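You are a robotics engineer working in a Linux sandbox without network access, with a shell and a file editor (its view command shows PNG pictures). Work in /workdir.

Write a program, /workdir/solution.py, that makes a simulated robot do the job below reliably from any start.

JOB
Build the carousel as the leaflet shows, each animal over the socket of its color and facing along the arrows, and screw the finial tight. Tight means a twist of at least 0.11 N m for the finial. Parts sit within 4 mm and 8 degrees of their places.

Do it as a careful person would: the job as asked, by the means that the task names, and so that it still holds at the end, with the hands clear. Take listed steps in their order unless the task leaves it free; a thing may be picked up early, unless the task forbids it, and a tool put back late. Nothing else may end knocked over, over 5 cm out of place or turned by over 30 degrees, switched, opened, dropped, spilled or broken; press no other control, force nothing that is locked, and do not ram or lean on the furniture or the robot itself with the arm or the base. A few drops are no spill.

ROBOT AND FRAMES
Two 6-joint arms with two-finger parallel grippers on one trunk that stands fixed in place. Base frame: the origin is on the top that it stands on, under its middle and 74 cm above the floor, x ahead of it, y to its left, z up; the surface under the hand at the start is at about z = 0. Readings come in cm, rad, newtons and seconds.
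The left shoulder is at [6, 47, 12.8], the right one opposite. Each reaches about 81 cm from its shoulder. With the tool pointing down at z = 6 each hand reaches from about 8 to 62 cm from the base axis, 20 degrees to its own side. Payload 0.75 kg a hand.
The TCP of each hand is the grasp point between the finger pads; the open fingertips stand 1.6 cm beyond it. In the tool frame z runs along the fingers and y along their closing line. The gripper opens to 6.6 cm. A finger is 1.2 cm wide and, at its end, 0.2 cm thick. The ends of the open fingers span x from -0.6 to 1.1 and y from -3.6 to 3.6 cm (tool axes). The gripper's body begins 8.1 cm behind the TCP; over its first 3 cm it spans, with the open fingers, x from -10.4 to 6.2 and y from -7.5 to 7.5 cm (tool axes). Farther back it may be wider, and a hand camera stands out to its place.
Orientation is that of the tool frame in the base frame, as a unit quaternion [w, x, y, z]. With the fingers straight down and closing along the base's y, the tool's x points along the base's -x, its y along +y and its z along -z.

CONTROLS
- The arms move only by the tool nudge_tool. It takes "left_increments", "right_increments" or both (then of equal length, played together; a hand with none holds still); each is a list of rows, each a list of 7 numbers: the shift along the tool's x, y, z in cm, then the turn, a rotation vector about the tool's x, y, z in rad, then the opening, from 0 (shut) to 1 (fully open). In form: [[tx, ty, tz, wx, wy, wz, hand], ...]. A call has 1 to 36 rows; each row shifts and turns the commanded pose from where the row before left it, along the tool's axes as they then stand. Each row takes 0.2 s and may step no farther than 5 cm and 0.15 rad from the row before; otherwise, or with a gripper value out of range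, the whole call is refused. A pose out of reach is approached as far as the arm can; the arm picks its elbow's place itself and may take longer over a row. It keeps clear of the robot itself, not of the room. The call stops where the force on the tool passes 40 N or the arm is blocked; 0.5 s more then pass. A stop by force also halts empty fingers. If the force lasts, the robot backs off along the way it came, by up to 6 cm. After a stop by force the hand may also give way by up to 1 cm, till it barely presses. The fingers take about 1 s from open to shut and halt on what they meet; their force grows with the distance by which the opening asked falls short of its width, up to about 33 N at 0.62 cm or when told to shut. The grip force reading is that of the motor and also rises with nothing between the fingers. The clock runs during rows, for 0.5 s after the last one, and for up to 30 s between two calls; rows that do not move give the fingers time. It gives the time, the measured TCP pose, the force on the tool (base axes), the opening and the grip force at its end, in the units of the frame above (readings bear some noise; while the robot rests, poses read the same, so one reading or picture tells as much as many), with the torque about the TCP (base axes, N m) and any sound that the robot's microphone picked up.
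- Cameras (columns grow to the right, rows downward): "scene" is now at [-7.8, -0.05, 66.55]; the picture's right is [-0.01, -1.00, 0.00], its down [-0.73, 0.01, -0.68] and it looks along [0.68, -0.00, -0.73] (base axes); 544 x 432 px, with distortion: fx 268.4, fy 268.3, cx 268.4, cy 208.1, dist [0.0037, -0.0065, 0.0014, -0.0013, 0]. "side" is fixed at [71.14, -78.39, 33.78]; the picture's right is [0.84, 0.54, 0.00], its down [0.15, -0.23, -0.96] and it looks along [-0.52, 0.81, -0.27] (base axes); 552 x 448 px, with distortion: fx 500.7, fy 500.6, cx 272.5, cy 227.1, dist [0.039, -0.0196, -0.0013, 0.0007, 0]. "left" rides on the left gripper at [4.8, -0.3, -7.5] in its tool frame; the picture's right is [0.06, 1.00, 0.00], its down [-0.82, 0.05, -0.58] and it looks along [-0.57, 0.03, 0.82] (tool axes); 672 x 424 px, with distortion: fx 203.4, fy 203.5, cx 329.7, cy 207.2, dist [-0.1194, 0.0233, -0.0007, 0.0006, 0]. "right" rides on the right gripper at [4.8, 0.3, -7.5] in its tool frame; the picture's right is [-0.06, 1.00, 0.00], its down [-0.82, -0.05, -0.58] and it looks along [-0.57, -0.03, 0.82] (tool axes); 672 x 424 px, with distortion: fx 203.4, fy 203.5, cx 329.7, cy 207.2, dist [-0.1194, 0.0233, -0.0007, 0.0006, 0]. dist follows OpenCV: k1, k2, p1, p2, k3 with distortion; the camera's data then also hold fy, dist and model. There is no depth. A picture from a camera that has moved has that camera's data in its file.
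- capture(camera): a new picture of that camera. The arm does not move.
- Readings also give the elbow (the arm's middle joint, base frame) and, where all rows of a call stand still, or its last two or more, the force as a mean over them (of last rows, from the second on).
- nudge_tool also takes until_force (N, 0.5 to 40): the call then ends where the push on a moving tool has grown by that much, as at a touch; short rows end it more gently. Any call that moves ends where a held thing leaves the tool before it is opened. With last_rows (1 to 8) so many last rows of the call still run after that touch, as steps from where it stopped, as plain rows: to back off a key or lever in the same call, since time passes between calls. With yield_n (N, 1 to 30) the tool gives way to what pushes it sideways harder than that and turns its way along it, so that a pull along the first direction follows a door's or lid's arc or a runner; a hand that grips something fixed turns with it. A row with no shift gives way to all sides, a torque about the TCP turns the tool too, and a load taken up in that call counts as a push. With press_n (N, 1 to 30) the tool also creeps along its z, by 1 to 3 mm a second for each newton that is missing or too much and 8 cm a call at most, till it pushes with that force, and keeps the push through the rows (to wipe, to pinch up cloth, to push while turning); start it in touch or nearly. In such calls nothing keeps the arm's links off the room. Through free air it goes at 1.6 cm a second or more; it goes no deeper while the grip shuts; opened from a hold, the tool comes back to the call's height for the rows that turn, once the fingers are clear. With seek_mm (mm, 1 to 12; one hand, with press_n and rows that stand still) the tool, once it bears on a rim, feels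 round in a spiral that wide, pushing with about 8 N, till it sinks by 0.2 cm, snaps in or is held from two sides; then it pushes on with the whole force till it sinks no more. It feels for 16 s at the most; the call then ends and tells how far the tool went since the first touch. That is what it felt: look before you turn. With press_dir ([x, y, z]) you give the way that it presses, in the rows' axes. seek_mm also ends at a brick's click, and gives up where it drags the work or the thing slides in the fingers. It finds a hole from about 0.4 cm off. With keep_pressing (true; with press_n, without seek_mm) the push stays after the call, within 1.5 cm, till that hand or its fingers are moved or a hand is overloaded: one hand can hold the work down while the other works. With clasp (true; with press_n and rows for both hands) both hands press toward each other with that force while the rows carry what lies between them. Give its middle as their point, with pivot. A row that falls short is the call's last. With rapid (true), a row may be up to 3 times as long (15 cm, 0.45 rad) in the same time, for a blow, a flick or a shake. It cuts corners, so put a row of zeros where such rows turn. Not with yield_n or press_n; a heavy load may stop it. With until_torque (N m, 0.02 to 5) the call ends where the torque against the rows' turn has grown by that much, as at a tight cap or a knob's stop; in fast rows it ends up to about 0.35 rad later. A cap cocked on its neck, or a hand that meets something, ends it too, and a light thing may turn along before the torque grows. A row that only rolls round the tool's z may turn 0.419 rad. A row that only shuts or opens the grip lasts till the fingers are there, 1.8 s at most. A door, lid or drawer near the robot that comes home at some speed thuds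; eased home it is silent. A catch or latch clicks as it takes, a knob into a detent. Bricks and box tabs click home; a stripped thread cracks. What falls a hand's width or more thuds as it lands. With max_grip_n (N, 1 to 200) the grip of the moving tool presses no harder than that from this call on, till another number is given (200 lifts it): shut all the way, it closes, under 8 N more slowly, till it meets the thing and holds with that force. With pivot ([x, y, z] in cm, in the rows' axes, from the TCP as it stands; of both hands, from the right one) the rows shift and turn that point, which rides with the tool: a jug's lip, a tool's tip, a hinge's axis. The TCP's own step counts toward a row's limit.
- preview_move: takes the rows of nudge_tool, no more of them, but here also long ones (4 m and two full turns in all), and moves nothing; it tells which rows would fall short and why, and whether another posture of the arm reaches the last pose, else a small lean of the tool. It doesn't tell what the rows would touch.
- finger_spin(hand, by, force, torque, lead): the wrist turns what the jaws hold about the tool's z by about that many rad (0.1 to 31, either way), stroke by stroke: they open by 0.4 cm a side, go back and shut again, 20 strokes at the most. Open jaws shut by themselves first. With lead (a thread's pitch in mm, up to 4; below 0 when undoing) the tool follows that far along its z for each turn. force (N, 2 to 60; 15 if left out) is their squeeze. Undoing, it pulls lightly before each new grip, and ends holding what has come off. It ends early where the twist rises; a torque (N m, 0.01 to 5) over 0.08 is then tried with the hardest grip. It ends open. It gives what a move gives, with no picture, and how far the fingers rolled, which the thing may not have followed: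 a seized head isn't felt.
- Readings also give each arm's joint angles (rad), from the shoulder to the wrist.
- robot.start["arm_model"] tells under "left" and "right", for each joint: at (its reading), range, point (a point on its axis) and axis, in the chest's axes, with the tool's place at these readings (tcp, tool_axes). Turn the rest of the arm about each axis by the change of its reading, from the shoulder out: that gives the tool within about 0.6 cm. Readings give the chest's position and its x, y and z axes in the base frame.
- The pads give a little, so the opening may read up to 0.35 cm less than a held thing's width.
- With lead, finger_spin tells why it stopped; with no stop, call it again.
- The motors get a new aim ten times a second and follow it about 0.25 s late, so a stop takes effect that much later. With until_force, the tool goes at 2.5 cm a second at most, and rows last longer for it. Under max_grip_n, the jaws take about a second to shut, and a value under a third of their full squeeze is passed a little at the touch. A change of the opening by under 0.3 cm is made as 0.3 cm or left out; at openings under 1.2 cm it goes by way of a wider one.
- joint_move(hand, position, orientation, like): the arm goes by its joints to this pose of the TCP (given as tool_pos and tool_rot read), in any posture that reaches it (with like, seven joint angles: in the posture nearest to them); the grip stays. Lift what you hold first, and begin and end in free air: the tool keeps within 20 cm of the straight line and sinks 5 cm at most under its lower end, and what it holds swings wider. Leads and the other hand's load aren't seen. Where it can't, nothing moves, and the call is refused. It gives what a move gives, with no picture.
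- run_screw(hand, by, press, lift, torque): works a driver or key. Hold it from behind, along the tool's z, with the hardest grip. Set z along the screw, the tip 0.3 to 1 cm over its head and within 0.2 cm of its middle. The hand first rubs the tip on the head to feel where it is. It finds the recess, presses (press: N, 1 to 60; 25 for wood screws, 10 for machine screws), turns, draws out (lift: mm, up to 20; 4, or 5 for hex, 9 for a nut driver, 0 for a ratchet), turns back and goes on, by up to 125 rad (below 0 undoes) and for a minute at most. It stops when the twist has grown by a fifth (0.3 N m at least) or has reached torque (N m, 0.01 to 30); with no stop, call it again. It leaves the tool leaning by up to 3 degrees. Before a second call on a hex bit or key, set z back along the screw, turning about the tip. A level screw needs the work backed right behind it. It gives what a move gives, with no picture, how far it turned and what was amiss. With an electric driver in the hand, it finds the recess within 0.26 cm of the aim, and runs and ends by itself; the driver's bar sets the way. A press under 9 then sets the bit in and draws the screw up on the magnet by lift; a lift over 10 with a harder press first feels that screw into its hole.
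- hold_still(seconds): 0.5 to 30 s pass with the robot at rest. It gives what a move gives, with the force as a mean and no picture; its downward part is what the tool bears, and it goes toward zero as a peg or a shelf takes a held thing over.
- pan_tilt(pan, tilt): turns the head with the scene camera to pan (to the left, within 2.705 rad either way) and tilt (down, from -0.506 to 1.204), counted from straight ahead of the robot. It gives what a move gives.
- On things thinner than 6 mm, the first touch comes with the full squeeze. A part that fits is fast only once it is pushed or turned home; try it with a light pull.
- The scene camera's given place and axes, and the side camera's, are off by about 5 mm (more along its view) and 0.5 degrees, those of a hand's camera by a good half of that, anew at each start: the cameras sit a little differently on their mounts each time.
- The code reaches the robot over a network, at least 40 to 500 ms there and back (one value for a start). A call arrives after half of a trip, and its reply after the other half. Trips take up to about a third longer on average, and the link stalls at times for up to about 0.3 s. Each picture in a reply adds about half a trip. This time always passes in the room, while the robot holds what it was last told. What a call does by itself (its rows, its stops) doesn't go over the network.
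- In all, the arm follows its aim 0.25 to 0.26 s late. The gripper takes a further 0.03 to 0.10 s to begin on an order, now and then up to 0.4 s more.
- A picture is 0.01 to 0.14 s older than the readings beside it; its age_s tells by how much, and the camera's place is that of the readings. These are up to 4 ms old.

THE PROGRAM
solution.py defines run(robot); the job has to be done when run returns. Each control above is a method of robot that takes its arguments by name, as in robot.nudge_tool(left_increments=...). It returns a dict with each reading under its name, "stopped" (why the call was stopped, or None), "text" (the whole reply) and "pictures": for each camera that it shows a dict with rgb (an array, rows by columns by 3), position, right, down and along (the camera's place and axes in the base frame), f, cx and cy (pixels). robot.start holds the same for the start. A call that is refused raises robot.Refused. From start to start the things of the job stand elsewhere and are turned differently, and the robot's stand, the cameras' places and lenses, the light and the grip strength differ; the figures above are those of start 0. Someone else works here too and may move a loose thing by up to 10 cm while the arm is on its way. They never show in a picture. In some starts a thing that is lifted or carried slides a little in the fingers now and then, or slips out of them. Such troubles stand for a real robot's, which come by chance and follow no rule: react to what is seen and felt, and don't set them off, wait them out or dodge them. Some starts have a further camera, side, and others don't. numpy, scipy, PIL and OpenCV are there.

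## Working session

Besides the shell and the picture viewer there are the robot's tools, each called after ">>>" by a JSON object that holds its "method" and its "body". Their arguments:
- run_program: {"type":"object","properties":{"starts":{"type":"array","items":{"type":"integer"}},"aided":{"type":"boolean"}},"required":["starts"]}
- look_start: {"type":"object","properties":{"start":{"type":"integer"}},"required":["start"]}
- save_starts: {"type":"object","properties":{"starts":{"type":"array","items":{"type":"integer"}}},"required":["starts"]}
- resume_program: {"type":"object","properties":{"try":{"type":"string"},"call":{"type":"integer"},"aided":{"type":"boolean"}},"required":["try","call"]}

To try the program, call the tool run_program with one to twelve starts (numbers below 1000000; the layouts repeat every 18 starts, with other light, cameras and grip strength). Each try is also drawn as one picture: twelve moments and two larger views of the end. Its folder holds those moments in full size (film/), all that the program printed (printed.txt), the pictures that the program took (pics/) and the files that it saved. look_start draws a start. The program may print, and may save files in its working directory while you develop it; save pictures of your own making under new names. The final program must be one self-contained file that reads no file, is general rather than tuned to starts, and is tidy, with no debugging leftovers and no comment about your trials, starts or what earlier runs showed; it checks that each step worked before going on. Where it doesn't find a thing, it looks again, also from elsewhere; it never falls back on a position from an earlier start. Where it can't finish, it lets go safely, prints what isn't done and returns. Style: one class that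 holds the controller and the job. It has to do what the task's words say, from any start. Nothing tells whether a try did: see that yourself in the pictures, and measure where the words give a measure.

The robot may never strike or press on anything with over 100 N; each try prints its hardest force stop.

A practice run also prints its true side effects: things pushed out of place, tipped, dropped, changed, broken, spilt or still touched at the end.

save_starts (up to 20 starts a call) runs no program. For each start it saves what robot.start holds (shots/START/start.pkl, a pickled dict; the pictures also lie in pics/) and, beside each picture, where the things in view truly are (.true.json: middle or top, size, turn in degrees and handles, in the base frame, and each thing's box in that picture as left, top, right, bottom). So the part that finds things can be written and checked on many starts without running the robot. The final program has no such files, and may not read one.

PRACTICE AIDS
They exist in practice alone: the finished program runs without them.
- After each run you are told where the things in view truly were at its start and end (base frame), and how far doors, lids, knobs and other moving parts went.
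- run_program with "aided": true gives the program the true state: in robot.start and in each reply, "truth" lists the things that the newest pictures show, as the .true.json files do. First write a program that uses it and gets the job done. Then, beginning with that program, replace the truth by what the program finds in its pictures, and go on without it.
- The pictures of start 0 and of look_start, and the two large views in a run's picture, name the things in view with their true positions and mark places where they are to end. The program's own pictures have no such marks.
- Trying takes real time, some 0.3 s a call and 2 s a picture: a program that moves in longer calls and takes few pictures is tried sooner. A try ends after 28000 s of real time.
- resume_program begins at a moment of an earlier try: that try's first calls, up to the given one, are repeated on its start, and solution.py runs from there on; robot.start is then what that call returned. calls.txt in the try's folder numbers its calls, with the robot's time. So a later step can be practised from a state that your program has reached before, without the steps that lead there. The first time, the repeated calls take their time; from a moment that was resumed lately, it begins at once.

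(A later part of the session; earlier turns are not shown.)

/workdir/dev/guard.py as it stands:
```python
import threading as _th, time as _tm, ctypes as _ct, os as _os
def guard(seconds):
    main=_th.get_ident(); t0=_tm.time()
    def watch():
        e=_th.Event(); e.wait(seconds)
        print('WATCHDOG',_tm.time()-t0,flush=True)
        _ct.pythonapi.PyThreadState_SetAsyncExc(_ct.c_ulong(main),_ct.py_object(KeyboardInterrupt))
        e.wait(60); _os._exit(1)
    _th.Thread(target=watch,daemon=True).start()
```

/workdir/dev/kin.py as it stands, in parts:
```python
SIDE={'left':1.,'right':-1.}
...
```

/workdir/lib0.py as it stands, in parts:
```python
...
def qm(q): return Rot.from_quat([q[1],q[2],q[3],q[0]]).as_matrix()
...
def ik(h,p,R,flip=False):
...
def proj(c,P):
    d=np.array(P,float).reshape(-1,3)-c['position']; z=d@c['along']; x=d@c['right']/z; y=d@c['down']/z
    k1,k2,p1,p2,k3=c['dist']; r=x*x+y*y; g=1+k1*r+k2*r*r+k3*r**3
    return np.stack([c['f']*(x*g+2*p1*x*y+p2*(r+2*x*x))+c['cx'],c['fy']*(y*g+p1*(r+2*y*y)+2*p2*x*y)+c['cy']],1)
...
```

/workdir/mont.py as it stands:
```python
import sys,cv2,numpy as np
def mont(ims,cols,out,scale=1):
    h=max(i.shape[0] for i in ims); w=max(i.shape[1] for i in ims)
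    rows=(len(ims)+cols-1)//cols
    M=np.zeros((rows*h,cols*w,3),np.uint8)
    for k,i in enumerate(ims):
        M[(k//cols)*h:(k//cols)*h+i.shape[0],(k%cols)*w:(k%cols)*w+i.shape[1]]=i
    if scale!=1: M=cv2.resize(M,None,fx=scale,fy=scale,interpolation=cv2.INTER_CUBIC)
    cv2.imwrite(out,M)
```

```bash
cd /workdir; python3 - <<'E'
from lib0 import *
from mont import *
np.set_printoptions(precision=1,suppress=True,linewidth=200)
L=pickle.load(open('runs/005_start0/log.pkl','rb'))
for i,l in enumerate(L):
    if 'cmd' not in l: continue
    h=l['h']; qc=ik(h,*l['cmd']); qm_=ik(h,np.array(l[h+'_tool_pos']),qm(l[h+'_tool_rot'])); qr=np.delete(l[h+'_joint angles'],2)
    if i==18: q0=qc
    if 3<=i<=12 or 18<=i<=74: print(i,h[0],l['n'],(qc*1000-(q0*1000 if 18<=i<63 else 0)).round().astype(int),(qr-qc)*1000,l[h+'_force'],l[h+'_torque'] if i>62 else '')
P=[list(l['pictures'].values())[0] for l in L[1:] if l.get('pictures')]
mont([cv2.rotate(P[i]['rgb'][...,::-1].copy(),cv2.ROTATE_180) if i not in (1,2) else P[i]['rgb'][...,::-1] for i in (0,2,4,6,7,9)],2,'v/a.png',1.2)
E
```

```text
3 l 66 [  919   126  1387   -10  1128 -2879] [ -3.8 -10.8  15.6   0.9   2.5  -0.7] [-5.4, 6.6, -4.2] 
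4 l 1 [  927   126  1387   -10  1128 -2879] [-3.8 -6.8  8.6 -0.1  0.5 -0.7] [-5.0, 7.1, -4.6] 
5 l 1 [  935   126  1387   -10  1128 -2879] [-2.8 -5.8  7.6 -2.1  0.5  1.3] [-4.5, 7.5, -4.0] 
6 l 1 [  943   126  1387   -10  1128 -2879] [ 1.2 -5.8  7.6 -6.1  0.5  4.3] [-3.4, 5.2, -2.8] 
7 l 1 [  951   126  1387   -10  1128 -2879] [-2.8 -3.8  1.6 -4.1  5.5  4.3] [-5.5, 7.5, -5.3] 
8 l 1 [  943   126  1387   -10  1128 -2879] [ 3.2 -3.8  1.6 -2.1  2.5  1.3] [0.3, 1.0, 0.9] 
9 l 1 [  935   126  1387   -10  1128 -2879] [-2.8 -3.8  1.6  2.9  2.5 -3.7] [-1.9, 3.9, -1.3] 
10 l 1 [  927   126  1387   -10  1128 -2879] [ 0.2 -3.8  1.6  0.9 -2.5 -3.7] [2.2, -2.3, 2.8] 
11 l 1 [  919   126  1387   -10  1128 -2879] [ 1.2 -3.8  1.6  0.9  2.5 -3.7] [-2.1, 3.1, -1.8] 
12 l 1 [  911   126  1387   -10  1128 -2879] [ 2.2 -3.8  1.6  0.9  0.5 -3.7] [-0.9, -1.6, 1.6] 
18 l 1 [0 0 0 0 0 0] [ -0.8 -14.8   8.6   0.9  -7.5  -2.7] [-2.3, 2.6, -1.0] 
19 l 1 [ 0 -8  0  0  0  0] [-0.8 -4.8  8.6 -0.1  0.5 -0.7] [-0.9, 2.1, -0.2] 
20 l 1 [  0 -16   0   0   0   0] [ 1.2  3.2  7.6 -0.1 -1.5 -0.7] [1.8, -3.3, 1.4] 
21 l 1 [  0 -24   0   0   0   0] [ 1.2 11.2  7.6 -0.1  2.5 -0.7] [0.9, -1.4, -2.1] 
22 l 1 [  0 -32   0   0   0   0] [ 1.2 15.2  7.6 -0.1 -2.5 -0.7] [3.2, -3.9, -1.1] 
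23 l 1 [  0 -40   0   0   0   0] [ 1.2 16.2  7.6  0.9 -1.5 -0.7] [0.8, -2.3, -3.5] 
24 l 1 [  0 -48   0   0   0   0] [ 1.2 17.2  7.6  0.9  0.5 -0.7] [1.1, -2.7, -2.7] 
25 l 1 [  0 -32   0   0   0   0] [ 1.2  0.2  7.6  2.9 -4.5 -2.7] [2.5, -3.8, 3.0] 
26 l 1 [  0 -32   8   0   0   0] [ 1.2  0.2  0.6  2.9 -4.5 -2.7] [0.1, -0.7, 0.9] 
27 l 1 [  0 -32  16   0   0   0] [ 1.2  0.2  6.6  2.9 -6.5 -2.7] [4.5, -5.5, 3.5] 
28 l 1 [  0 -32  24   0   0   0] [ 1.2  0.2  2.6  2.9 -7.5 -2.7] [1.5, -3.0, 1.5] 
29 l 1 [  0 -32  32   0   0   0] [ 1.2 -1.8  8.6  2.9 -9.5 -2.7] [4.2, -4.8, 4.3] 
30 l 1 [  0 -32  24   0   0   0] [ 1.2 -1.8 10.6  2.9 -1.5 -2.7] [-4.2, 5.6, -4.5] 
31 l 1 [  0 -32  16   0   0   0] [ 1.2 -1.8 18.6  0.9 -1.5 -2.7] [-2.1, 3.1, -3.4] 
32 l 1 [  0 -32   8   0   0   0] [ 1.2 -1.8 18.6  0.9 -2.5 -2.7] [-2.7, 3.7, -3.6] 
33 l 1 [  0 -32   0   0   0   0] [ 1.2 -1.8 13.6  0.9 -4.5 -2.7] [0.0, 0.3, -0.3] 
34 l 1 [  0 -32  -8   0   0   0] [ 1.2 -1.8 15.6  0.9 -2.5 -2.7] [-3.7, 3.9, -5.2] 
35 l 1 [  0 -32 -16   0   0   0] [-0.8 -1.8 19.6 -2.1 -1.5 -2.7] [-3.1, 3.2, -4.6] 
36 l 1 [  0 -32   0   0   0   0] [ 1.2 -1.8  1.6  0.9 -1.5 -2.7] [1.8, -3.2, 2.4] 
37 l 1 [  0 -32   0   0   8   0] [ 1.2 -1.8  8.6  0.9 -7.5 -2.7] [2.5, -3.4, -0.2] 
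38 l 1 [  0 -32   0   0  16   0] [ 1.2 -1.8  8.6  0.9 -4.5 -2.7] [-0.4, 0.6, -1.4] 
39 l 1 [  0 -32   0   0  24   0] [ 1.2 -1.8  8.6  0.9 -2.5 -2.7] [-0.3, 1.2, -2.7] 
40 l 1 [  0 -32   0   0  32   0] [  1.2  -1.8   8.6   0.9 -10.5  -2.7] [1.5, -2.3, 1.1] 
41 l 1 [  0 -32   0   0  24   0] [ 1.2 -1.8  8.6  0.9 -2.5 -2.7] [-1.7, 1.9, -3.2] 
42 l 1 [  0 -32   0   0  16   0] [ 1.2 -1.8  7.6  2.9  3.5 -2.7] [-0.3, 0.8, -0.5] 
43 l 1 [  0 -32   0   0   8   0] [ 1.2 -1.8  7.6 -0.1  4.5 -2.7] [-0.3, 0.6, -0.2] 
44 l 1 [  0 -32   0   0   0   0] [-0.8 -1.8  7.6  0.9 -4.5 -3.7] [3.0, -4.0, 3.1] 
45 l 1 [  0 -32   0   0  -8   0] [ 1.2 -1.8  7.6  0.9  1.5 -2.7] [-1.1, 2.3, -1.8] 
46 l 1 [  0 -32   0   0 -16   0] [-0.8 -1.8  7.6  2.9  8.5 -3.7] [-2.2, 2.1, -1.0] 
47 l 1 [  0 -32   0   0   0   0] [-0.8 -1.8  8.6  2.9 -7.5 -3.7] [1.2, -1.8, 0.4] 
48 l 1 [-21 -45  15  36 -11 -12] [ 1.4 11.5  2.4 -2.1 -0.3 -1. ] [6.7, -8.2, 4.3] 
49 l 1 [  5 -42   6 -11  10  17] [ -1.7   6.4  11.9   2.3 -11.2   0.1] [3.3, -3.0, -1.1] 
50 l 1 [ 10 -32   4  -9   5   4] [-1.9 -4.1 13.1 -4.4 -4.8  6. ] [-1.6, 0.5, -2.5] 
51 l 1 [  4 -29  -7  11  16  28] [ 4.2 -6.3 17.7 -5.7 -4.5 -3.8] [-3.6, 5.2, -4.4] 
52 l 1 [ 39 -36  10 -15  -9  49] [ 0.2  0.5  2.8 -1.   2.6 -2.5] [2.5, -3.5, 3.7] 
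53 l 3 [ -3  33 -94 -19  69   9] [ -0.7 -10.9  17.7   0.6  -8.   -2.3] [-6.6, 7.2, -5.2] 
54 l 2 [ 23 -22 -11 -26 -11  10] [-1.2 12.6  0.7  0.7  1.8  1.5] [6.9, -8.8, 4.1] 
55 l 1 [  6 -18 -17   2   5  -5] [ 2.5  8.6  6.6 -5.8 -4.8  2.2] [2.9, -3.5, -1.5] 
56 l 1 [-25 -40   6  40  -2 -37] [ 1.1  9.2  4.1 -6.6 -4.4  3.5] [5.7, -9.3, 3.0] 
57 l 2 [  6 -16 -31 -19   0  -1] [-3.2 -8.3 15.3  3.  -7.2 -4.5] [-5.1, 7.3, -5.4] 
58 l 2 [-12 -45  39  28 -41 -24] [-0.4  9.6  6.7 -2.2 -4.   0.8] [7.0, -8.4, 3.7] 
59 l 1 [-17 -29  18  28  -2 -24] [ 0.1 -6.5 18.6  1.2 -9.9 -2.4] [-4.8, 5.2, -5.0] 
60 l 0 [-17 -29  18  28  -2 -24] [ 0.1 -6.5 16.6  1.2 -7.9 -2.4] [-3.0, 1.8, -3.6] 
61 l 67 [-506 -760  615   10  613 3292] [-16.4  -6.3   2.4  10.   -8.6 -19.4] [4.1, -1.6, 3.1] 
62 l 11 [-177 -249  483   10  233 3121] [ -3.9 -14.2  14.4   7.    3.3  -0.9] [-4.7, 4.1, -2.8] 
63 l 1 [ 753 -105 1882  -18 1371  227] [-6.   0.   2.9  9.3 -6.5 -2.1] [4.0, -3.0, -1.0] [-0.21, -0.09, 0.07]
64 l 1 [ 763 -103 1872  -26 1352  245] [-2.5 -1.5 13.2  2.7  1.9 -1.9] [-0.8, 1.4, -2.7] [0.11, 0.21, 0.05]
65 l 1 [ 722  -81 1871    6 1359  230] [ -0.5 -10.   12.3   0.9  -4.6   2.4] [-5.7, 3.8, -3.2] [-0.07, -0.21, 0.03]
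66 l 2 [ 719  -75 1854   18 1375  171] [ -2.4 -11.4  14.7   3.1  -6.8   4.3] [-5.4, 4.2, -3.2] [-0.12, -0.24, 0.03]
67 l 3 [ 752  -91 1895  -14 1332  272] [-4.5  4.8 -0.   4.2 -0.5 -7.1] [5.5, -5.8, 1.8] [0.12, 0.24, -0.03]
68 l 2 [ 746 -109 1870  -18 1373  220] [-2.4  3.6 15.3  5.7 -7.7 -3.5] [-0.8, -0.1, -4.6] [-0.22, -0.14, 0.04]
69 l 1 [ 728  -67 1856   -5 1352  246] [ -0.2 -13.1  15.4   2.8   4.   -9.3] [-6.4, 4.6, -1.4] [0.21, 0.13, -0.05]
70 l 1 [ 754  -94 1886  -22 1341  273] [-4.4  6.5 -1.   5.6 -0.6 -7.5] [5.9, -5.9, 2.1] [0.13, 0.24, 0.03]
71 l 2 [ 729  -18 1830   25 1376  204] [  2.1 -12.5  15.4   1.3  -8.    5.4] [-5.7, 5.7, -2.9] [-0.11, -0.21, 0.0]
72 l 2 [ 747 -117 1913    3 1333  257] [ -8.7   8.7  -5.5  11.3   4.2 -10.8] [6.3, -5.8, 1.7] [0.12, 0.25, 0.01]
73 l 1 [ 738 -108 1893    9 1341  217] [-0.9 -1.7 13.   3.4 -1.8  1. ] [-2.9, 1.9, -4.0] [-0.12, -0.22, 0.0]
74 l 2 [ 768  -62 1857  -22 1366  271] [ -6.6 -14.9  20.6  10.2 -11.9  -9.3] [-4.4, 5.4, -3.0] [-0.2, -0.12, 0.01]
```

View /workdir/v/a.png

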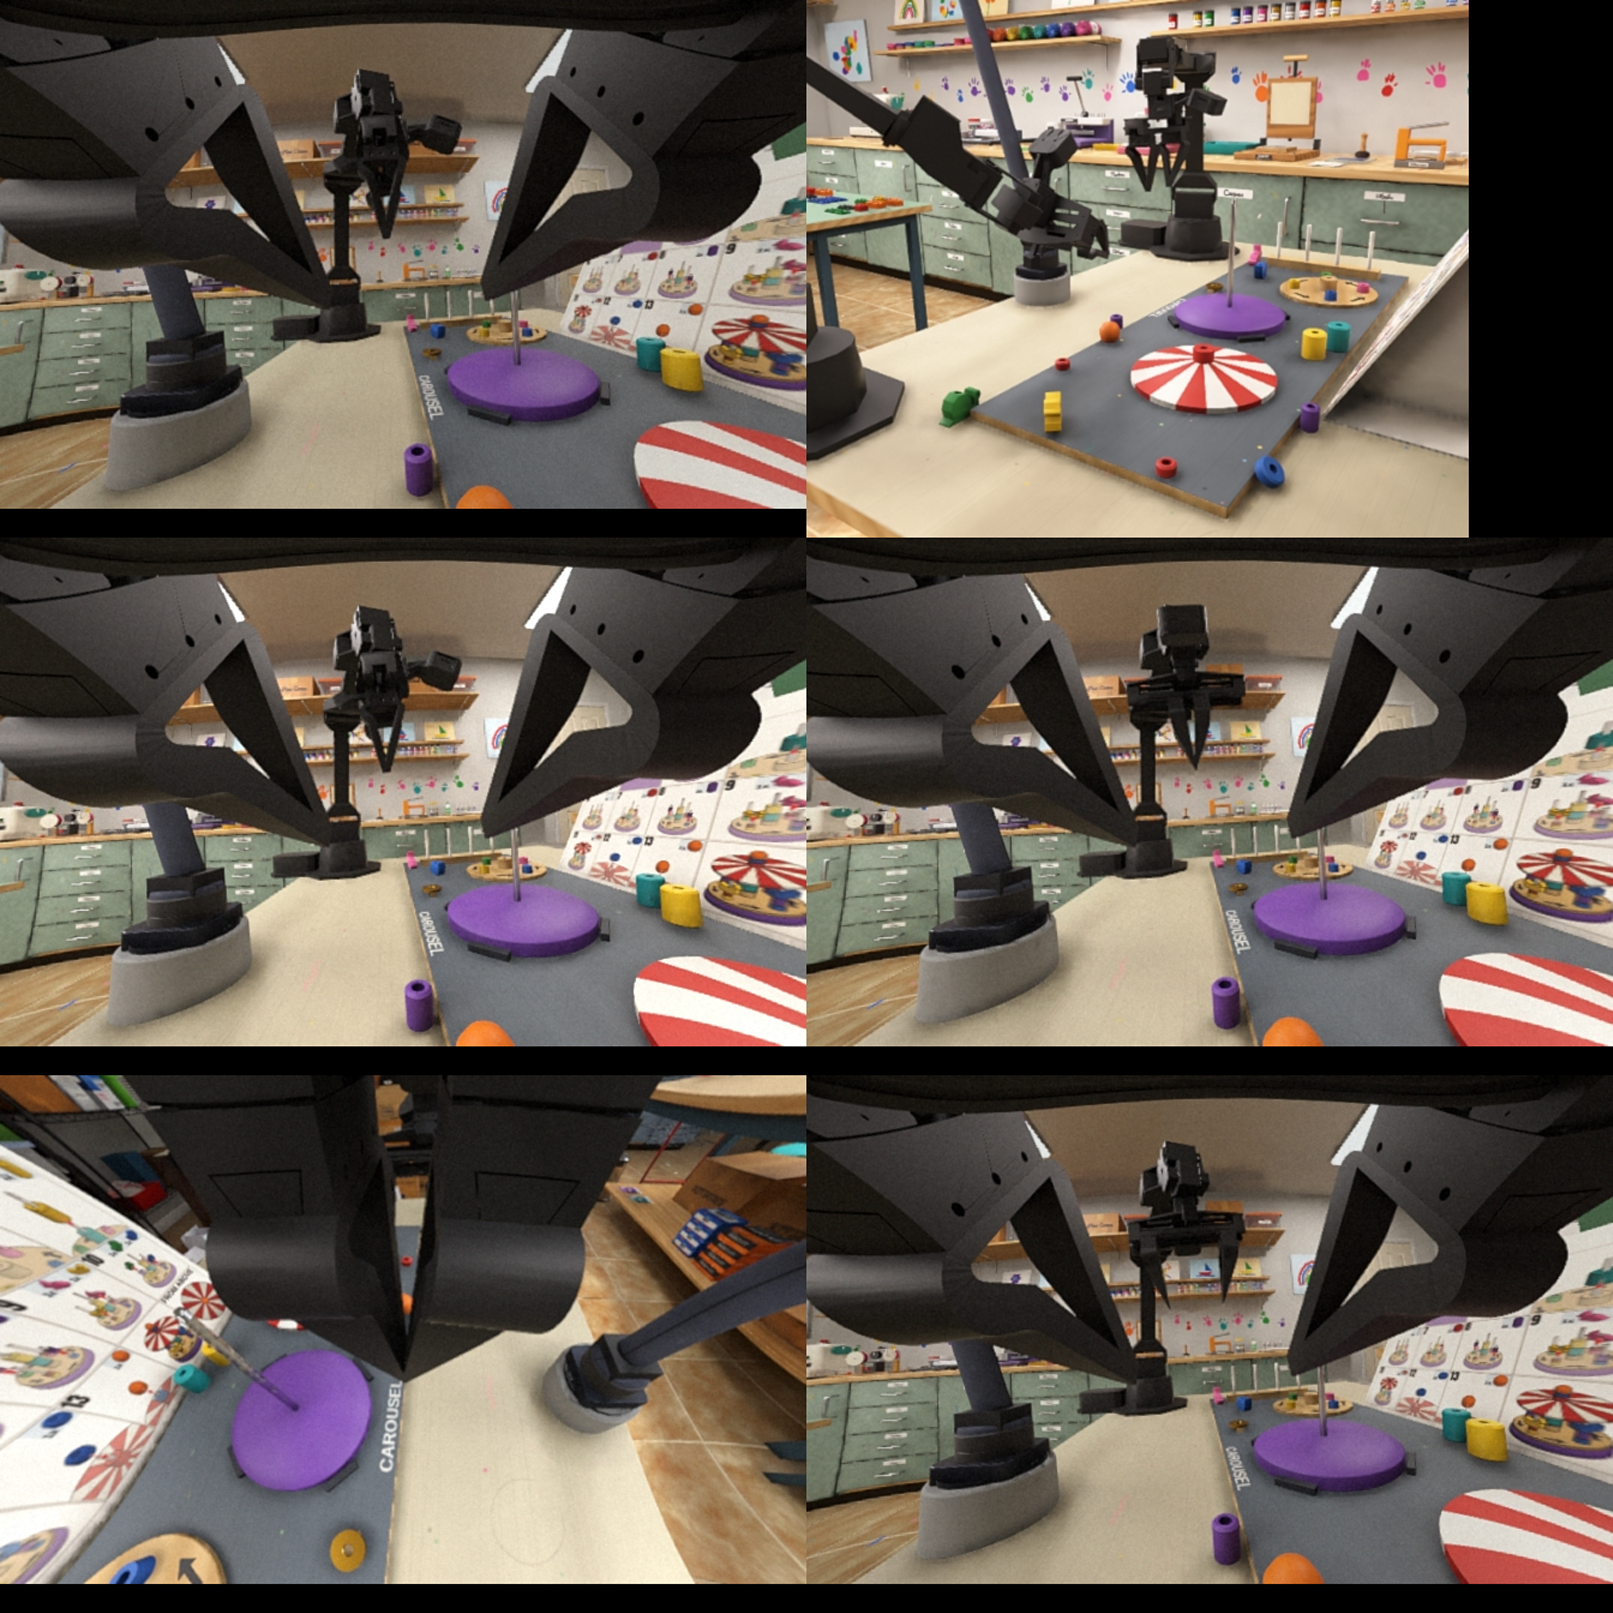

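```bash
cd /workdir; cat > t1.py <<'E'
from lib0 import *
from mont import *
import json,glob
def load(f):
    c=json.load(open(f[:-4]+'.json')); c={k:np.array(v) if isinstance(v,list) else v for k,v in c.items()}; c['rgb']=cv2.imread(f)[...,::-1].copy(); return c
def circ(x,y,z,r,n=60):
    a=np.linspace(0,2*np.pi,n); return np.stack([x+r*np.cos(a),y+r*np.sin(a),z+0*a],1)
def line(a,b,n=40): return np.linspace(a,b,n)
def draw(c,curves,s=1):
    im=cv2.resize(c['rgb'][...,::-1],None,fx=s,fy=s,interpolation=cv2.INTER_CUBIC)
    for P in curves:
        d=P-c['position']; z=d@c['along']; ok=(z>1)&(np.linalg.norm(d,axis=1)<2.4*z)
        for u in proj(c,P[ok]): cv2.circle(im,tuple(np.round((u+.5)*s-.5).astype(int)),1 if s>1 else 0,(0,255,0),-1)
    return im
if __name__=='__main__':
  cs=[circ(36,4.5,3,9),circ(43.5,26.5,2,8.2),circ(40.7,-16.7,2,8.8),line([36,4.5,3],[36,4.5,18]),line([22.5,-37,1.2],[22.5,46,1.2],100),line([53.5,-37,1.2],[53.5,46,1.2],100)]+[line([x,41,2],[x,41,10.4],10) for x in (29,35,41,47)]
  fs=sorted(glob.glob('runs/004_start0/pics/*.png'))
  print([f[-13:] for f in fs[:8]])
  mont([draw(load(fs[i]),cs) for i in (4,3,5,9,14,41)],2,'v/a.png',1.2)
E
python3 t1.py; python3 - <<'E'
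from lib0 import *
np.set_printoptions(precision=2,suppress=True,linewidth=200)
L=pickle.load(open('runs/005_start0/log.pkl','rb'))
D=[]
for l in L[3:60]:
    h=l['h']; qm_=ik(h,np.array(l[h+'_tool_pos']),qm(l[h+'_tool_rot'])); qr=np.delete(l[h+'_joint angles'],2); D.append(np.r_[qm_,qr])
D=np.array(D); print((D[16:30,:3]*1000)); print(((D[:,:6]-D[:,6:])*1000).std(0))
for l in L:
    if l.get('pictures') and 'left' in l['pictures'] :
        c=l['pictures']['left']; R=qm(l['left_tool_rot']); print(R.T@(c['position']-l['left_tool_pos']),R.T@c['along']*100,R.T@c['right']*100,l['left_width'])
E
```

```text
['/000_left.png', '000_right.png', '000_scene.png', '/000_side.png', '004_scene.png', '/006_left.png', '/010_left.png', '/017_left.png']
[[ 918.56  144.24 1394.53]
 [ 919.1   143.82 1395.34]
 [ 919.34  144.15 1394.12]
 [ 919.87  141.71 1391.81]
 [ 919.78  134.36 1394.32]
 [ 919.7   127.42 1392.01]
 [ 918.62  124.44 1394.31]
 [ 919.71  125.75 1394.54]
 [ 918.82  123.51 1412.29]
 [ 919.06  124.59 1413.56]
 [ 919.37  123.55 1428.17]
 [ 919.37  124.78 1422.55]
 [ 919.83  124.55 1422.03]
 [ 919.34  125.85 1410.42]]
[0.81 0.83 1.19 1.32 1.24 1.35]
[ 4.7  -0.25 -7.55] [-57.32   3.44  81.87] [ 6.03 99.82  0.03] 6.6Traceback (most recent call last):
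  File "<stdin>", line 10, in <module>
KeyError: 'left_tool_rot'
```

View /workdir/v/a.png

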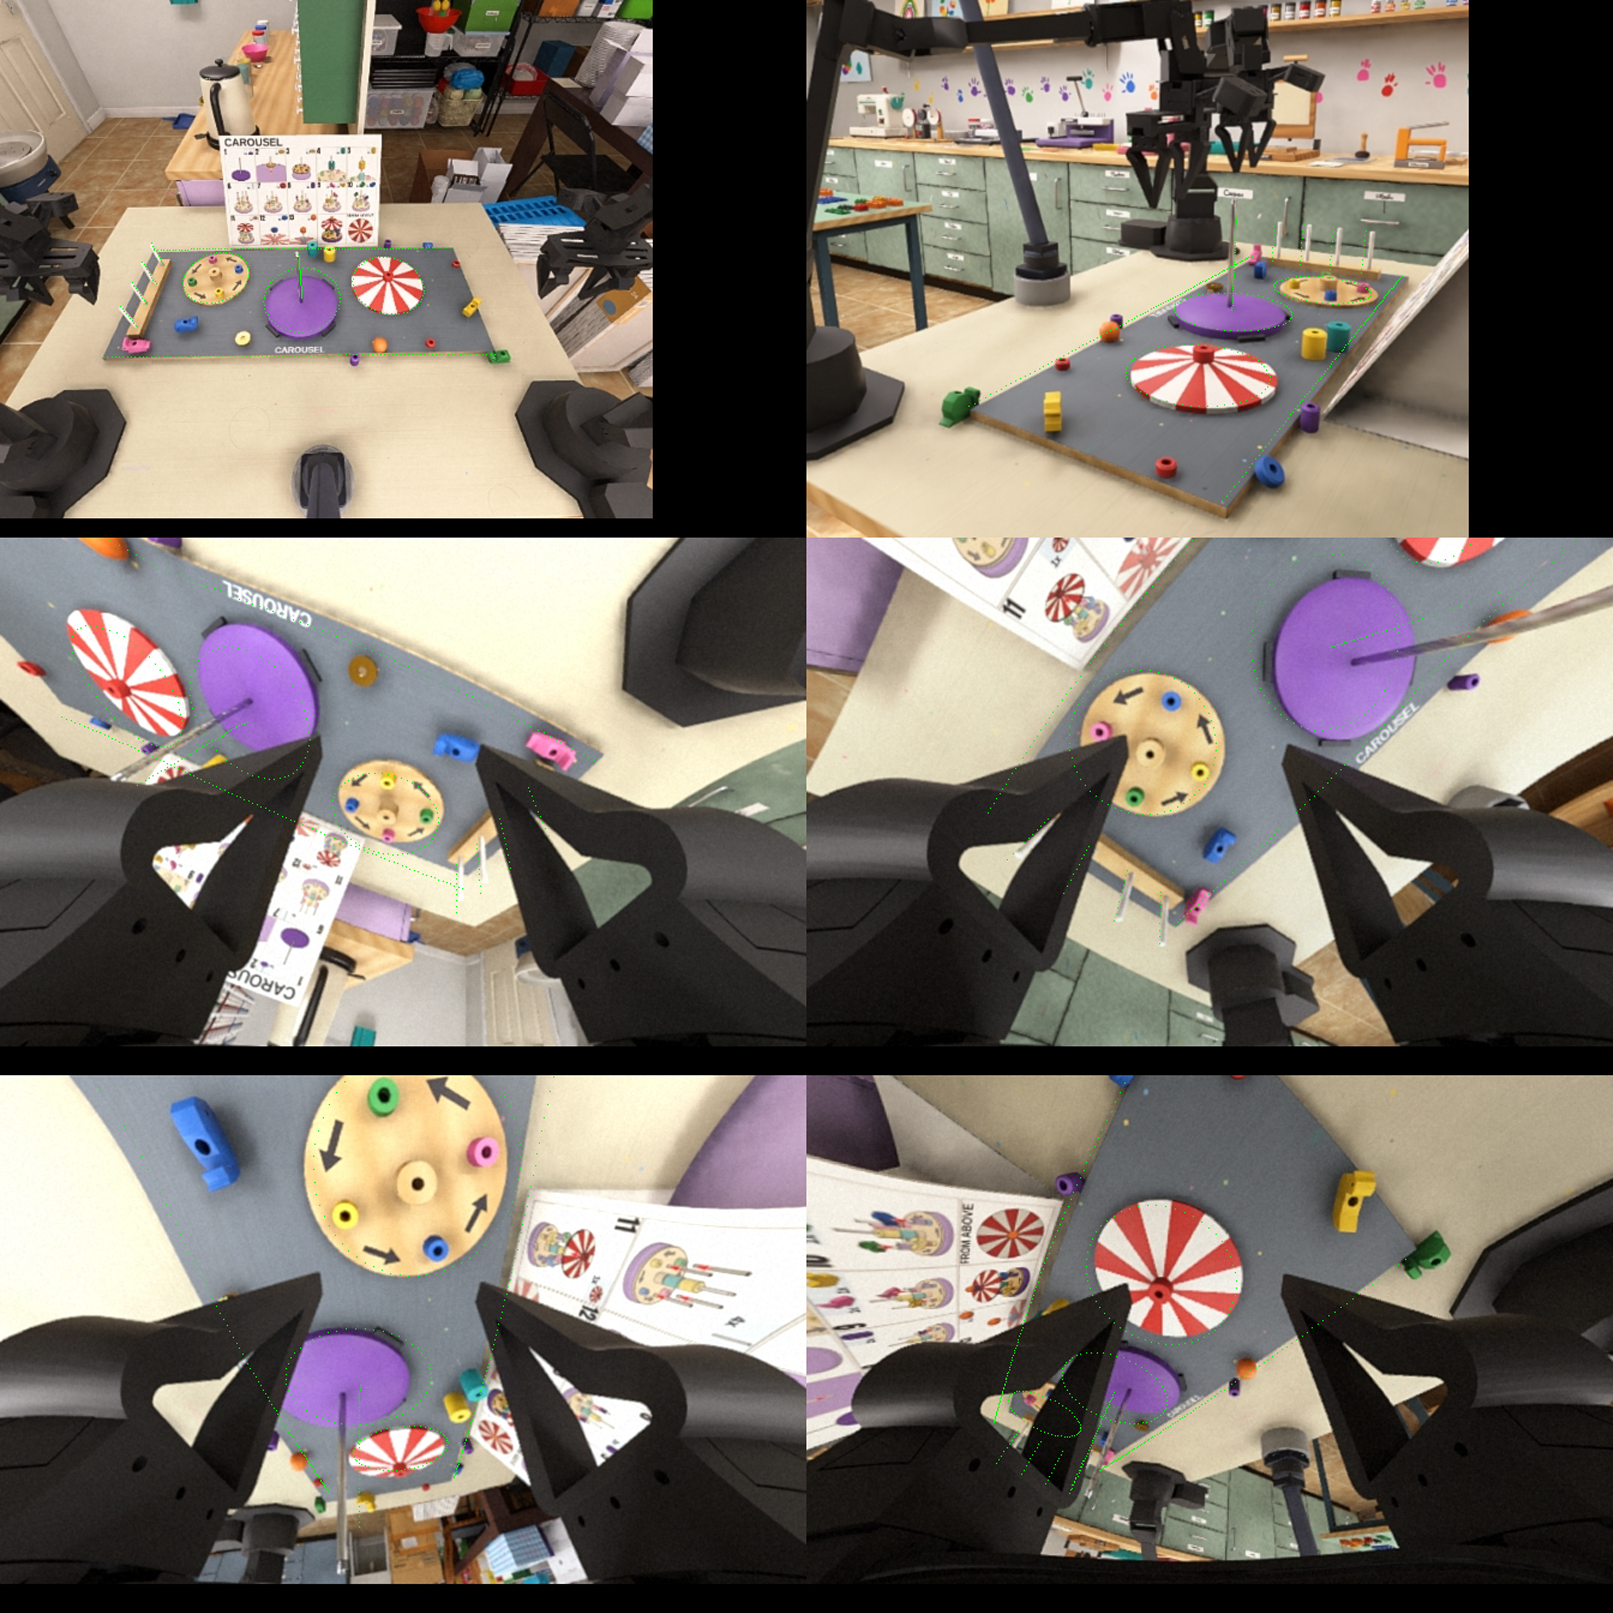

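```bash
cd /workdir; cat > t2.py <<'E'
from t1 import *
# colour statistics at true places
import collections
S=collections.defaultdict(list)
for s in range(18):
  for cam in ('scene','left','right'):
    c=load(f'shots/{s}/pics/000_{cam}.png'); th=json.load(open(f'shots/{s}/pics/000_{cam}.true.json'))['things']
    im=cv2.GaussianBlur(c['rgb'],(0,0),.7).astype(np.float32)/255; hsv=cv2.cvtColor(im,cv2.COLOR_RGB2HSV)
    for t in th:
        l,u,r,d=t['box']
        if r-l<8 or d-u<8 or 'pole' in t['name'] or 'canopy' in t['name']: continue
        w=hsv[u+(d-u)//4:d-(d-u)//4+1,l+(r-l)//4:r-(r-l)//4+1].reshape(-1,3); w=w[(w[:,1]>.3)&(w[:,2]>.2)]
        if len(w)<8: continue
        h=np.median((w[:,0]+20)%360)-20; n=t['name']+(str(int(h>100)) if 'drum' in t['name'] else '')
        S[n].append([h,np.median(w[:,1]),np.median(w[:,2])])
np.set_printoptions(precision=2,suppress=True,linewidth=200)
for n,v in S.items():
    v=np.array(v); print(n.ljust(20),len(v),*[np.percentile(v[:,k],[0,10,50,90,100]) for k in range(3)])
E
python3 t2.py
```

```text
Traceback (most recent call last):
  File "/workdir/t2.py", line 10, in <module>
    l,u,r,d=t['box']
            ~^^^^^^^
KeyError: 'box'
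```

```bash
cd /workdir; sed -i "s/l,u,r,d=t\['box'\]/l,u,r,d=t.get('box',[0,0,0,0])/" t2.py; python3 t2.py; python3 - <<'E'
from t1 import *
for f in ['runs/003_start0/pics/051_right.png','runs/003_start0/pics/053_right.png','runs/003_start0/pics/016_left.png','runs/003_start0/pics/045_right.png']:
    pass
ims=[]
for f,(x,y) in (('051_right',(290,180)),('053_right',(345,170)),('053_right',(420,110)),('053_right',(200,190)),('016_left',(350,230)),('045_right',(330,225)),('025_left',(340,170)),('027_left',(345,165))):
    a=cv2.imread(f'runs/003_start0/pics/{f}.png'); ims.append(cv2.resize(cv2.rotate(a[y-50:y+50,x-50:x+50],cv2.ROTATE_180),None,fx=4,fy=4,interpolation=cv2.INTER_CUBIC))
mont(ims,4,'v/a.png')
E
```

```text
brass washer         46 [32.59 34.01 37.44 46.38 58.  ] [0.36 0.62 0.81 0.86 0.88] [0.33 0.36 0.54 0.91 0.98]
carousel platform    54 [30.26 32.2  34.54 37.22 44.18] [0.35 0.41 0.47 0.51 0.55] [0.62 0.65 0.75 0.89 0.97]
column drum1         38 [165.15 174.27 179.11 183.29 190.11] [0.42 0.59 0.67 0.71 0.74] [0.31 0.35 0.42 0.52 0.58]
column drum0         43 [39.57 41.4  45.09 47.91 54.81] [0.48 0.61 0.8  0.85 0.86] [0.41 0.57 0.74 0.88 0.91]
short bead           55 [  0.49   2.14   3.36   5.67 222.31] [0.32 0.63 0.7  0.73 0.76] [0.35 0.45 0.55 0.68 0.74]
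wooden duck          40 [ 31.25  37.5   44.75  50.3  334.87] [0.31 0.43 0.75 0.81 0.81] [0.36 0.53 0.73 0.9  0.93]
long bead            37 [ 28.62 139.13 274.29 279.4  290.62] [0.38 0.43 0.49 0.54 0.84] [0.25 0.35 0.44 0.59 0.72]
wooden whale         32 [ 31.34 217.02 218.54 220.41 220.86] [0.46 0.61 0.66 0.7  0.75] [0.38 0.46 0.61 0.75 0.83]
wooden rabbit        30 [-17.82 -14.74 333.02 338.41 339.  ] [0.32 0.45 0.52 0.56 0.61] [0.41 0.56 0.77 0.87 0.96]
crown ring           29 [ 32.21 217.14 218.38 220.34 222.21] [0.45 0.57 0.64 0.7  0.73] [0.45 0.46 0.54 0.7  0.78]
```

View /workdir/v/a.png

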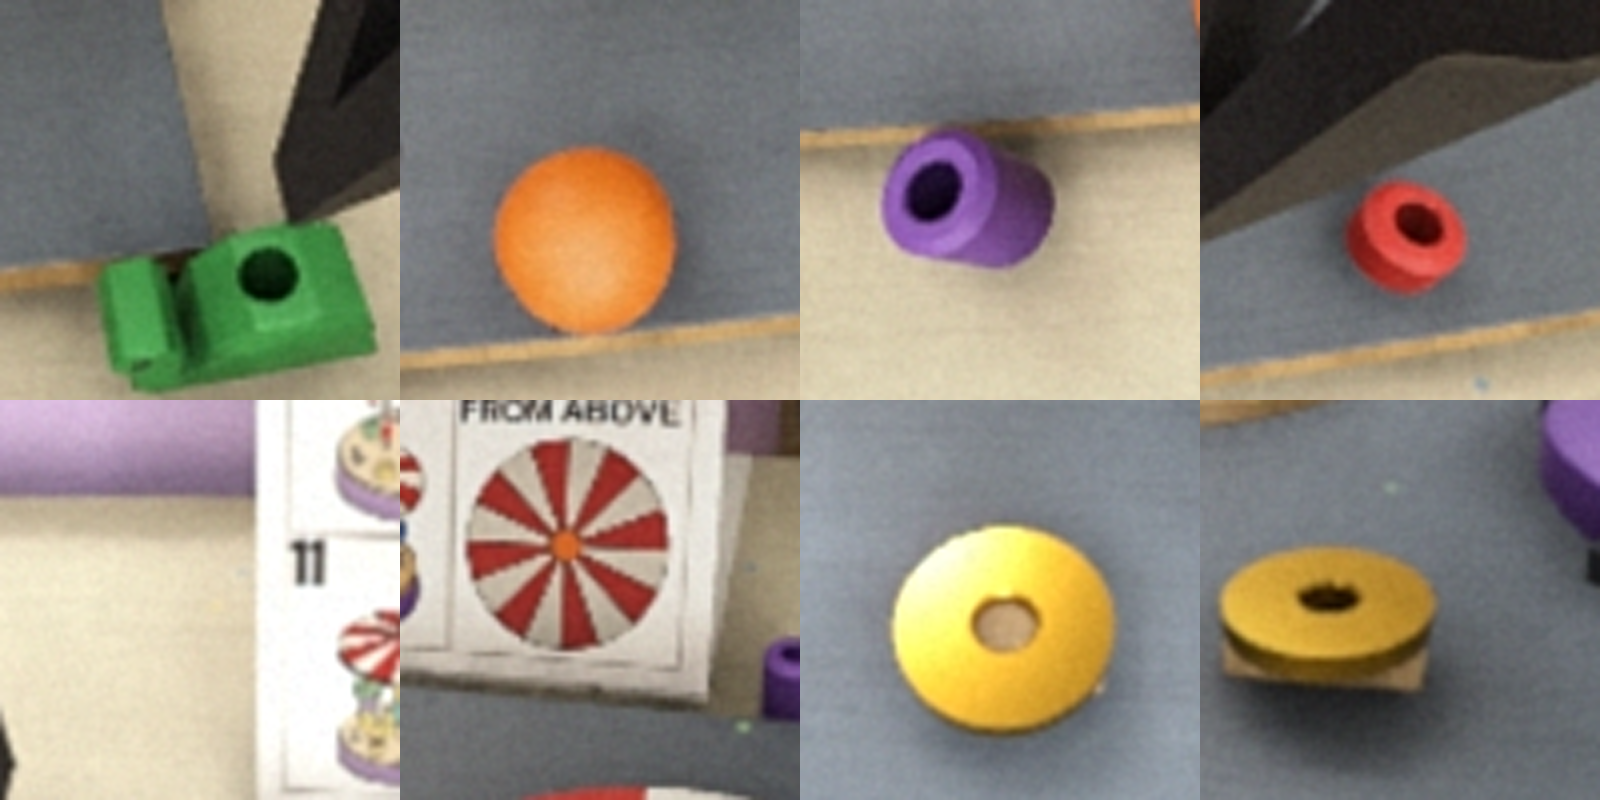

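```bash
cd /workdir; cat > dev/vis0.py <<'E'
# hue, hue half width, least saturation, least value
PAINT={'purple':(274,24,.28,.10),'blue':(219,14,.45,.16),'teal':(179,18,.4,.15),'green':(125,32,.35,.12),'yellow':(46,11,.56,.22),
       'orange':(24,9,.62,.3),'red':(2,12,.52,.2),'pink':(336,16,.3,.3),'wood':(35,9,.33,.35),'brass':(42,14,.56,.2)}
def soft(x): return np.clip(.5+x,0,1)
def lathe(prof,n=40):
    a=np.linspace(0,2*np.pi,n,endpoint=False)
    return np.concatenate([np.stack([r*np.cos(a),r*np.sin(a),z+0*a],1) for r,z in prof])
class View:
    def __init__(s,c,gain=(1,1,1),hide=None):
        s.c=c; s.rgb=c['rgb'].astype(np.float32)*np.float32(gain)/255
        s.p=np.array(c['position'],float); u,_,v=np.linalg.svd(np.stack([c['right'],c['down'],c['along']],1)); s.R=u@v
        s.hsv=cv2.cvtColor(cv2.GaussianBlur(s.rgb,(0,0),.6),cv2.COLOR_RGB2HSV); s.maps={}
        s.free=np.ones(s.rgb.shape[:2],bool) if hide is None else ~hide
    def pix(s,C):
        c=s.c; z=np.maximum(C[:,2],1e-3); x=C[:,0]/z; y=C[:,1]/z
        k1,k2,p1,p2,k3=c['dist']; r=np.minimum(x*x+y*y,6); g=1+r*(k1+r*(k2+r*k3))
        return np.stack([c['f']*(x*g+2*p1*x*y+p2*(r+2*x*x))+c['cx'],c['fy']*(y*g+p1*(r+2*y*y)+2*p2*x*y)+c['cy']],1)
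    def paint(s,n):
        if n not in s.maps:
            H,S,V=s.hsv[...,0],s.hsv[...,1],s.hsv[...,2]
            if n=='board': m=soft((s.rgb[...,2]-s.rgb[...,0])/(V+.05)/.08)*soft((.42-S)/.1)
            elif n=='canopy': m=np.maximum(s.paint('red'),soft((V-.55)/.1)*soft((.18-S)/.1))
            elif n=='white': m=soft((V-.45)/.15)*soft((.2-S)/.1)
            else:
                h,w,s0,v0=PAINT[n]; m=soft((w-np.abs((H-h+180)%360-180))/6)*soft((S-s0)/.12)*soft((V-v0)/.08)
            s.maps[n]=m.astype(np.float32)
        return s.maps[n]
    def edges(s,uv,n,paint,reach):
        t=np.arange(-reach-3,reach+3.1,.5,dtype=np.float32)
        P=(uv[:,None]+t[:,None]*n[:,None]).astype(np.float32)
        m=cv2.remap(s.paint(paint),P[...,0],P[...,1],cv2.INTER_LINEAR)
        c=cv2.remap(s.rgb,P[...,0],P[...,1],cv2.INTER_CUBIC)
        K=len(t)-12; sl=lambda a,k:a[:,6+k:6+k+K]
        ins=(sl(m,-2)+sl(m,-3)+sl(m,-4))/3; out=(sl(m,3)+sl(m,4)+sl(m,5))/3
        g=np.linalg.norm(sl(c,1)-sl(c,-1),axis=2)
        sc=ins*(1-out)*g/(g+.1)*np.exp(-.5*(t[6:-6]/(reach+1))**2)
        k=sc.argmax(1); i=np.arange(len(k)); best=sc[i,k]
        w=c[i[:,None],k[:,None]+6+np.arange(-4,5)]
        fg,bg=w[:,0],w[:,-1]; d=fg-bg; dd=(d*d).sum(1)+1e-6
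        a=np.clip(((w-bg[:,None])*d[:,None]).sum(2)/dd[:,None],-.2,1.2)
        off=t[k+6]-2+.5*(a.sum(1)-.5)
        return off,(best>.12)&(np.abs(off-t[k+6])<1.1)&(dd>.005)
    def usable(s,uv):
        h,w=s.free.shape; ok=(uv[:,0]>4)&(uv[:,0]<w-5)&(uv[:,1]>4)&(uv[:,1]<h-5)
        ok[ok]=s.free[uv[ok,1].astype(int),uv[ok,0].astype(int)]
        return ok
def hull_samples(v,C,step):
    if C[:,2].min()<.5: return None
    xy=C[:,:2]/C[:,2:]; i=cv2.convexHull(xy.astype(np.float32),returnPoints=False)[:,0]; j=np.roll(i,-1)
    L=np.linalg.norm(v.pix(C[j])-v.pix(C[i]),axis=1)+1e-9; cum=np.r_[0,np.cumsum(L)]
    n=int(np.clip(cum[-1]/step,8,160)); u=(np.arange(n)+.5)/n*cum[-1]; k=np.searchsorted(cum,u)-1
    return i[k],j[k],((u-cum[k])/L[k])[:,None]
E
cat dev/guard.py dev/base0.py dev/kin.py dev/vis0.py > lib0.py; cat > t3.py <<'E'
from t1 import *
from scipy.optimize import least_squares
import sys
np.set_printoptions(precision=2,suppress=True,linewidth=200)
S=int(sys.argv[1]); run=f'runs/004_start{S}'
T={0:dict(pl=(43.5,26.5,-70),ca=(40.7,-16.7),d=[(51.8,1.9),(49.9,-2.6)]),3:dict(pl=(42.1,25.1,93),ca=(43.5,-17.5),d=[(52.3,-4.6),(48.5,3.5)])}[S]
fs=[f for f in sorted(glob.glob(run+'/pics/*.png')) if 'left' in f or 'right' in f]
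cs=[load(f) for f in fs]
hide={}
for h in SIDE:
    d=np.median([c['rgb'].max(2) for c,f in zip(cs,fs) if h in f],0)<75
    d=cv2.morphologyEx(d.astype(np.uint8),cv2.MORPH_CLOSE,np.ones((25,25),np.uint8)); hide[h]=cv2.dilate(d,np.ones((13,13),np.uint8))>0
Vs=[View(c,hide=hide['left' if 'left' in f else 'right']) for c,f in zip(cs,fs)]
names='bx by br bz x0 x1 y0 y1 plz caz sr sz srad sa'.split(); g=np.array([35,4.5,8.8,2.8,22,54,-37,46,2,2,.95,3.2,5.6,0.])
def bodies(g):
    bx,by,br,bz,x0,x1,y0,y1,plz,caz,sr,sz,srad,sa=g; o=[]
    o.append(('purple',lathe([(br,1.2),(br,bz)],64)+[bx,by,0]))
    o.append(('wood',lathe([(8.2,1.2),(8.2,plz)],64)+[*T['pl'][:2],0]))
    o.append(('canopy',lathe([(8.8,1.2),(8.8,caz)],64)+[*T['ca'],0]))
    for n,p in zip(('teal','yellow'),T['d']): o.append((n,lathe([(1.4,1.2),(1.5,1.3),(1.5,4.7),(1.4,4.8)],24)+[*p,0]))
    for k,n in enumerate(('blue','pink','green')):
        a=np.radians(T['pl'][2]+90*k)+sa; o.append((n,lathe([(sr,plz),(sr,sz)],24)+[T['pl'][0]+srad*np.cos(a),T['pl'][1]+srad*np.sin(a),0]))
    o.append(('board',np.array([[x0,y0,1.2],[x1,y0,1.2],[x1,y1,1.2],[x0,y1,1.2]])))
    return o
def cam(v,x): return v.p+x[:3],Rot.from_rotvec(x[3:]).as_matrix()@v.R
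def corr(v,x,B,reach):
    p,R=cam(v,x); out=[]
    for b,(n,V) in enumerate(B):
        C=(V-p)@R
        if n=='board': i=np.repeat(np.arange(4),[30,80,30,80]); j=(i+1)%4; t=np.concatenate([np.linspace(.02,.98,k) for k in (30,80,30,80)])[:,None]; i,j=j,i
        else:
            r=hull_samples(v,C,4)
            if r is None: continue
            i,j,t=r
        X=C[i]*(1-t)+C[j]*t; uv=v.pix(X); d=v.pix(X+1e-3*(C[j]-C[i]))-uv; N=np.stack([d[:,1],-d[:,0]],1); N/=np.linalg.norm(N,axis=1,keepdims=True)+1e-12
        ok=v.usable(uv)&(X[:,2]>2)&(np.linalg.norm(X,axis=1)<60)&(np.linalg.norm(X,axis=1)<2.4*X[:,2])
        if ok.sum()<4: continue
        i,j,t,uv,N=i[ok],j[ok],t[ok],uv[ok],N[ok]
        off,ok=v.edges(uv,N,n,reach)
        if ok.sum()>3: out.append((b,i[ok],j[ok],t[ok],N[ok],(uv*N).sum(1)[ok]+off[ok]))
    return out
def res(v,x,B,K):
    p,R=cam(v,x); X=np.concatenate([B[b][1][i]*(1-t)+B[b][1][j]*t for b,i,j,t,N,m in K])
    return (v.pix((X-p)@R)*np.concatenate([k[4] for k in K])).sum(1)-np.concatenate([k[5] for k in K])
X=np.zeros((len(Vs),6))
for reach in (16,12,8,6,4,3,2,2,2):
    B=bodies(g); Ks=[corr(v,x,B,reach) for v,x in zip(Vs,X)]
    for it in range(3):
        B=bodies(g); Bs=[bodies(g+np.eye(len(g))[k]*1e-3) for k in range(len(g))]; n=len(g)+X.size; A=np.zeros((n,n)); bb=np.zeros(n); rms=[]
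        for a,(v,x,K) in enumerate(zip(Vs,X,Ks)):
            r=res(v,x,B,K); J=np.stack([(res(v,x,Bk,K)-r)/1e-3 for Bk in Bs]+[(res(v,x+np.eye(6)[k]*1e-4,B,K)-r)/1e-4 for k in range(6)],1)
            w=1/(1+(r/(reach/4))**2); ix=np.r_[0:len(g),len(g)+6*a:len(g)+6*a+6]
            A[np.ix_(ix,ix)]+=J.T@(J*w[:,None]); bb[ix]-=J.T@(r*w); rms.append(np.median(np.abs(r)))
        P=np.r_[np.full(len(g),1e4 if reach>12 else 10),np.tile([1,1,1,100,100,100],len(Vs))*reach]
        d=np.linalg.solve(A+np.diag(P),bb-P*np.r_[0*g,X.ravel()]); g=g+d[:len(g)]; X+=d[len(g):].reshape(-1,6)
print(dict(zip(names,g.round(2).tolist())))
print(np.array(rms))
pickle.dump([(f,v.p,v.R,*cam(v,x),r,len(res(v,x,B,K))) for f,v,x,r,K in zip(fs,Vs,X,rms,Ks)],open(f'cal{S}.pkl','wb'))
ims=[]
for a in (2,5,9,39):
    v=Vs[a]; p,R=cam(v,X[a]); im=v.c['rgb'][...,::-1].copy(); B=bodies(g)
    for b,i,j,t,N,m in Ks[a]:
        for u in v.pix((B[b][1][i]*(1-t)+B[b][1][j]*t-p)@R): im[int(u[1]+.5),int(u[0]+.5)]=(0,255,0)
    ims.append(im)
mont(ims,2,'v/a.png',1.2)
E
time timeout 500 python3 t3.py 0
```

```text
{'bx': 34.48, 'by': 4.5, 'br': 8.45, 'bz': 2.54, 'x0': 22.57, 'x1': 53.36, 'y0': -37.39, 'y1': 46.39, 'plz': 1.83, 'caz': 1.97, 'sr': 0.97, 'sz': 3.15, 'srad': 5.81, 'sa': 0.0}
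[0.18 0.19 0.22 0.17 0.17 0.19 0.19 0.18 0.2  0.2  0.2  0.21 0.19 0.2  0.23 0.2  0.2  0.22 0.24 0.27 0.15 0.25 0.26 0.22 0.23 0.21 0.16 0.17 0.18 0.21 0.23 0.24 0.21 0.19 0.2  0.22 0.15 0.15 0.28
 0.24 0.24 0.22 0.17 0.21 0.25 0.23 0.28 0.26 0.17 0.16 0.16 0.36 0.34]
real	0m14.041s
user	0m11.122s
sys	0m1.613s
```

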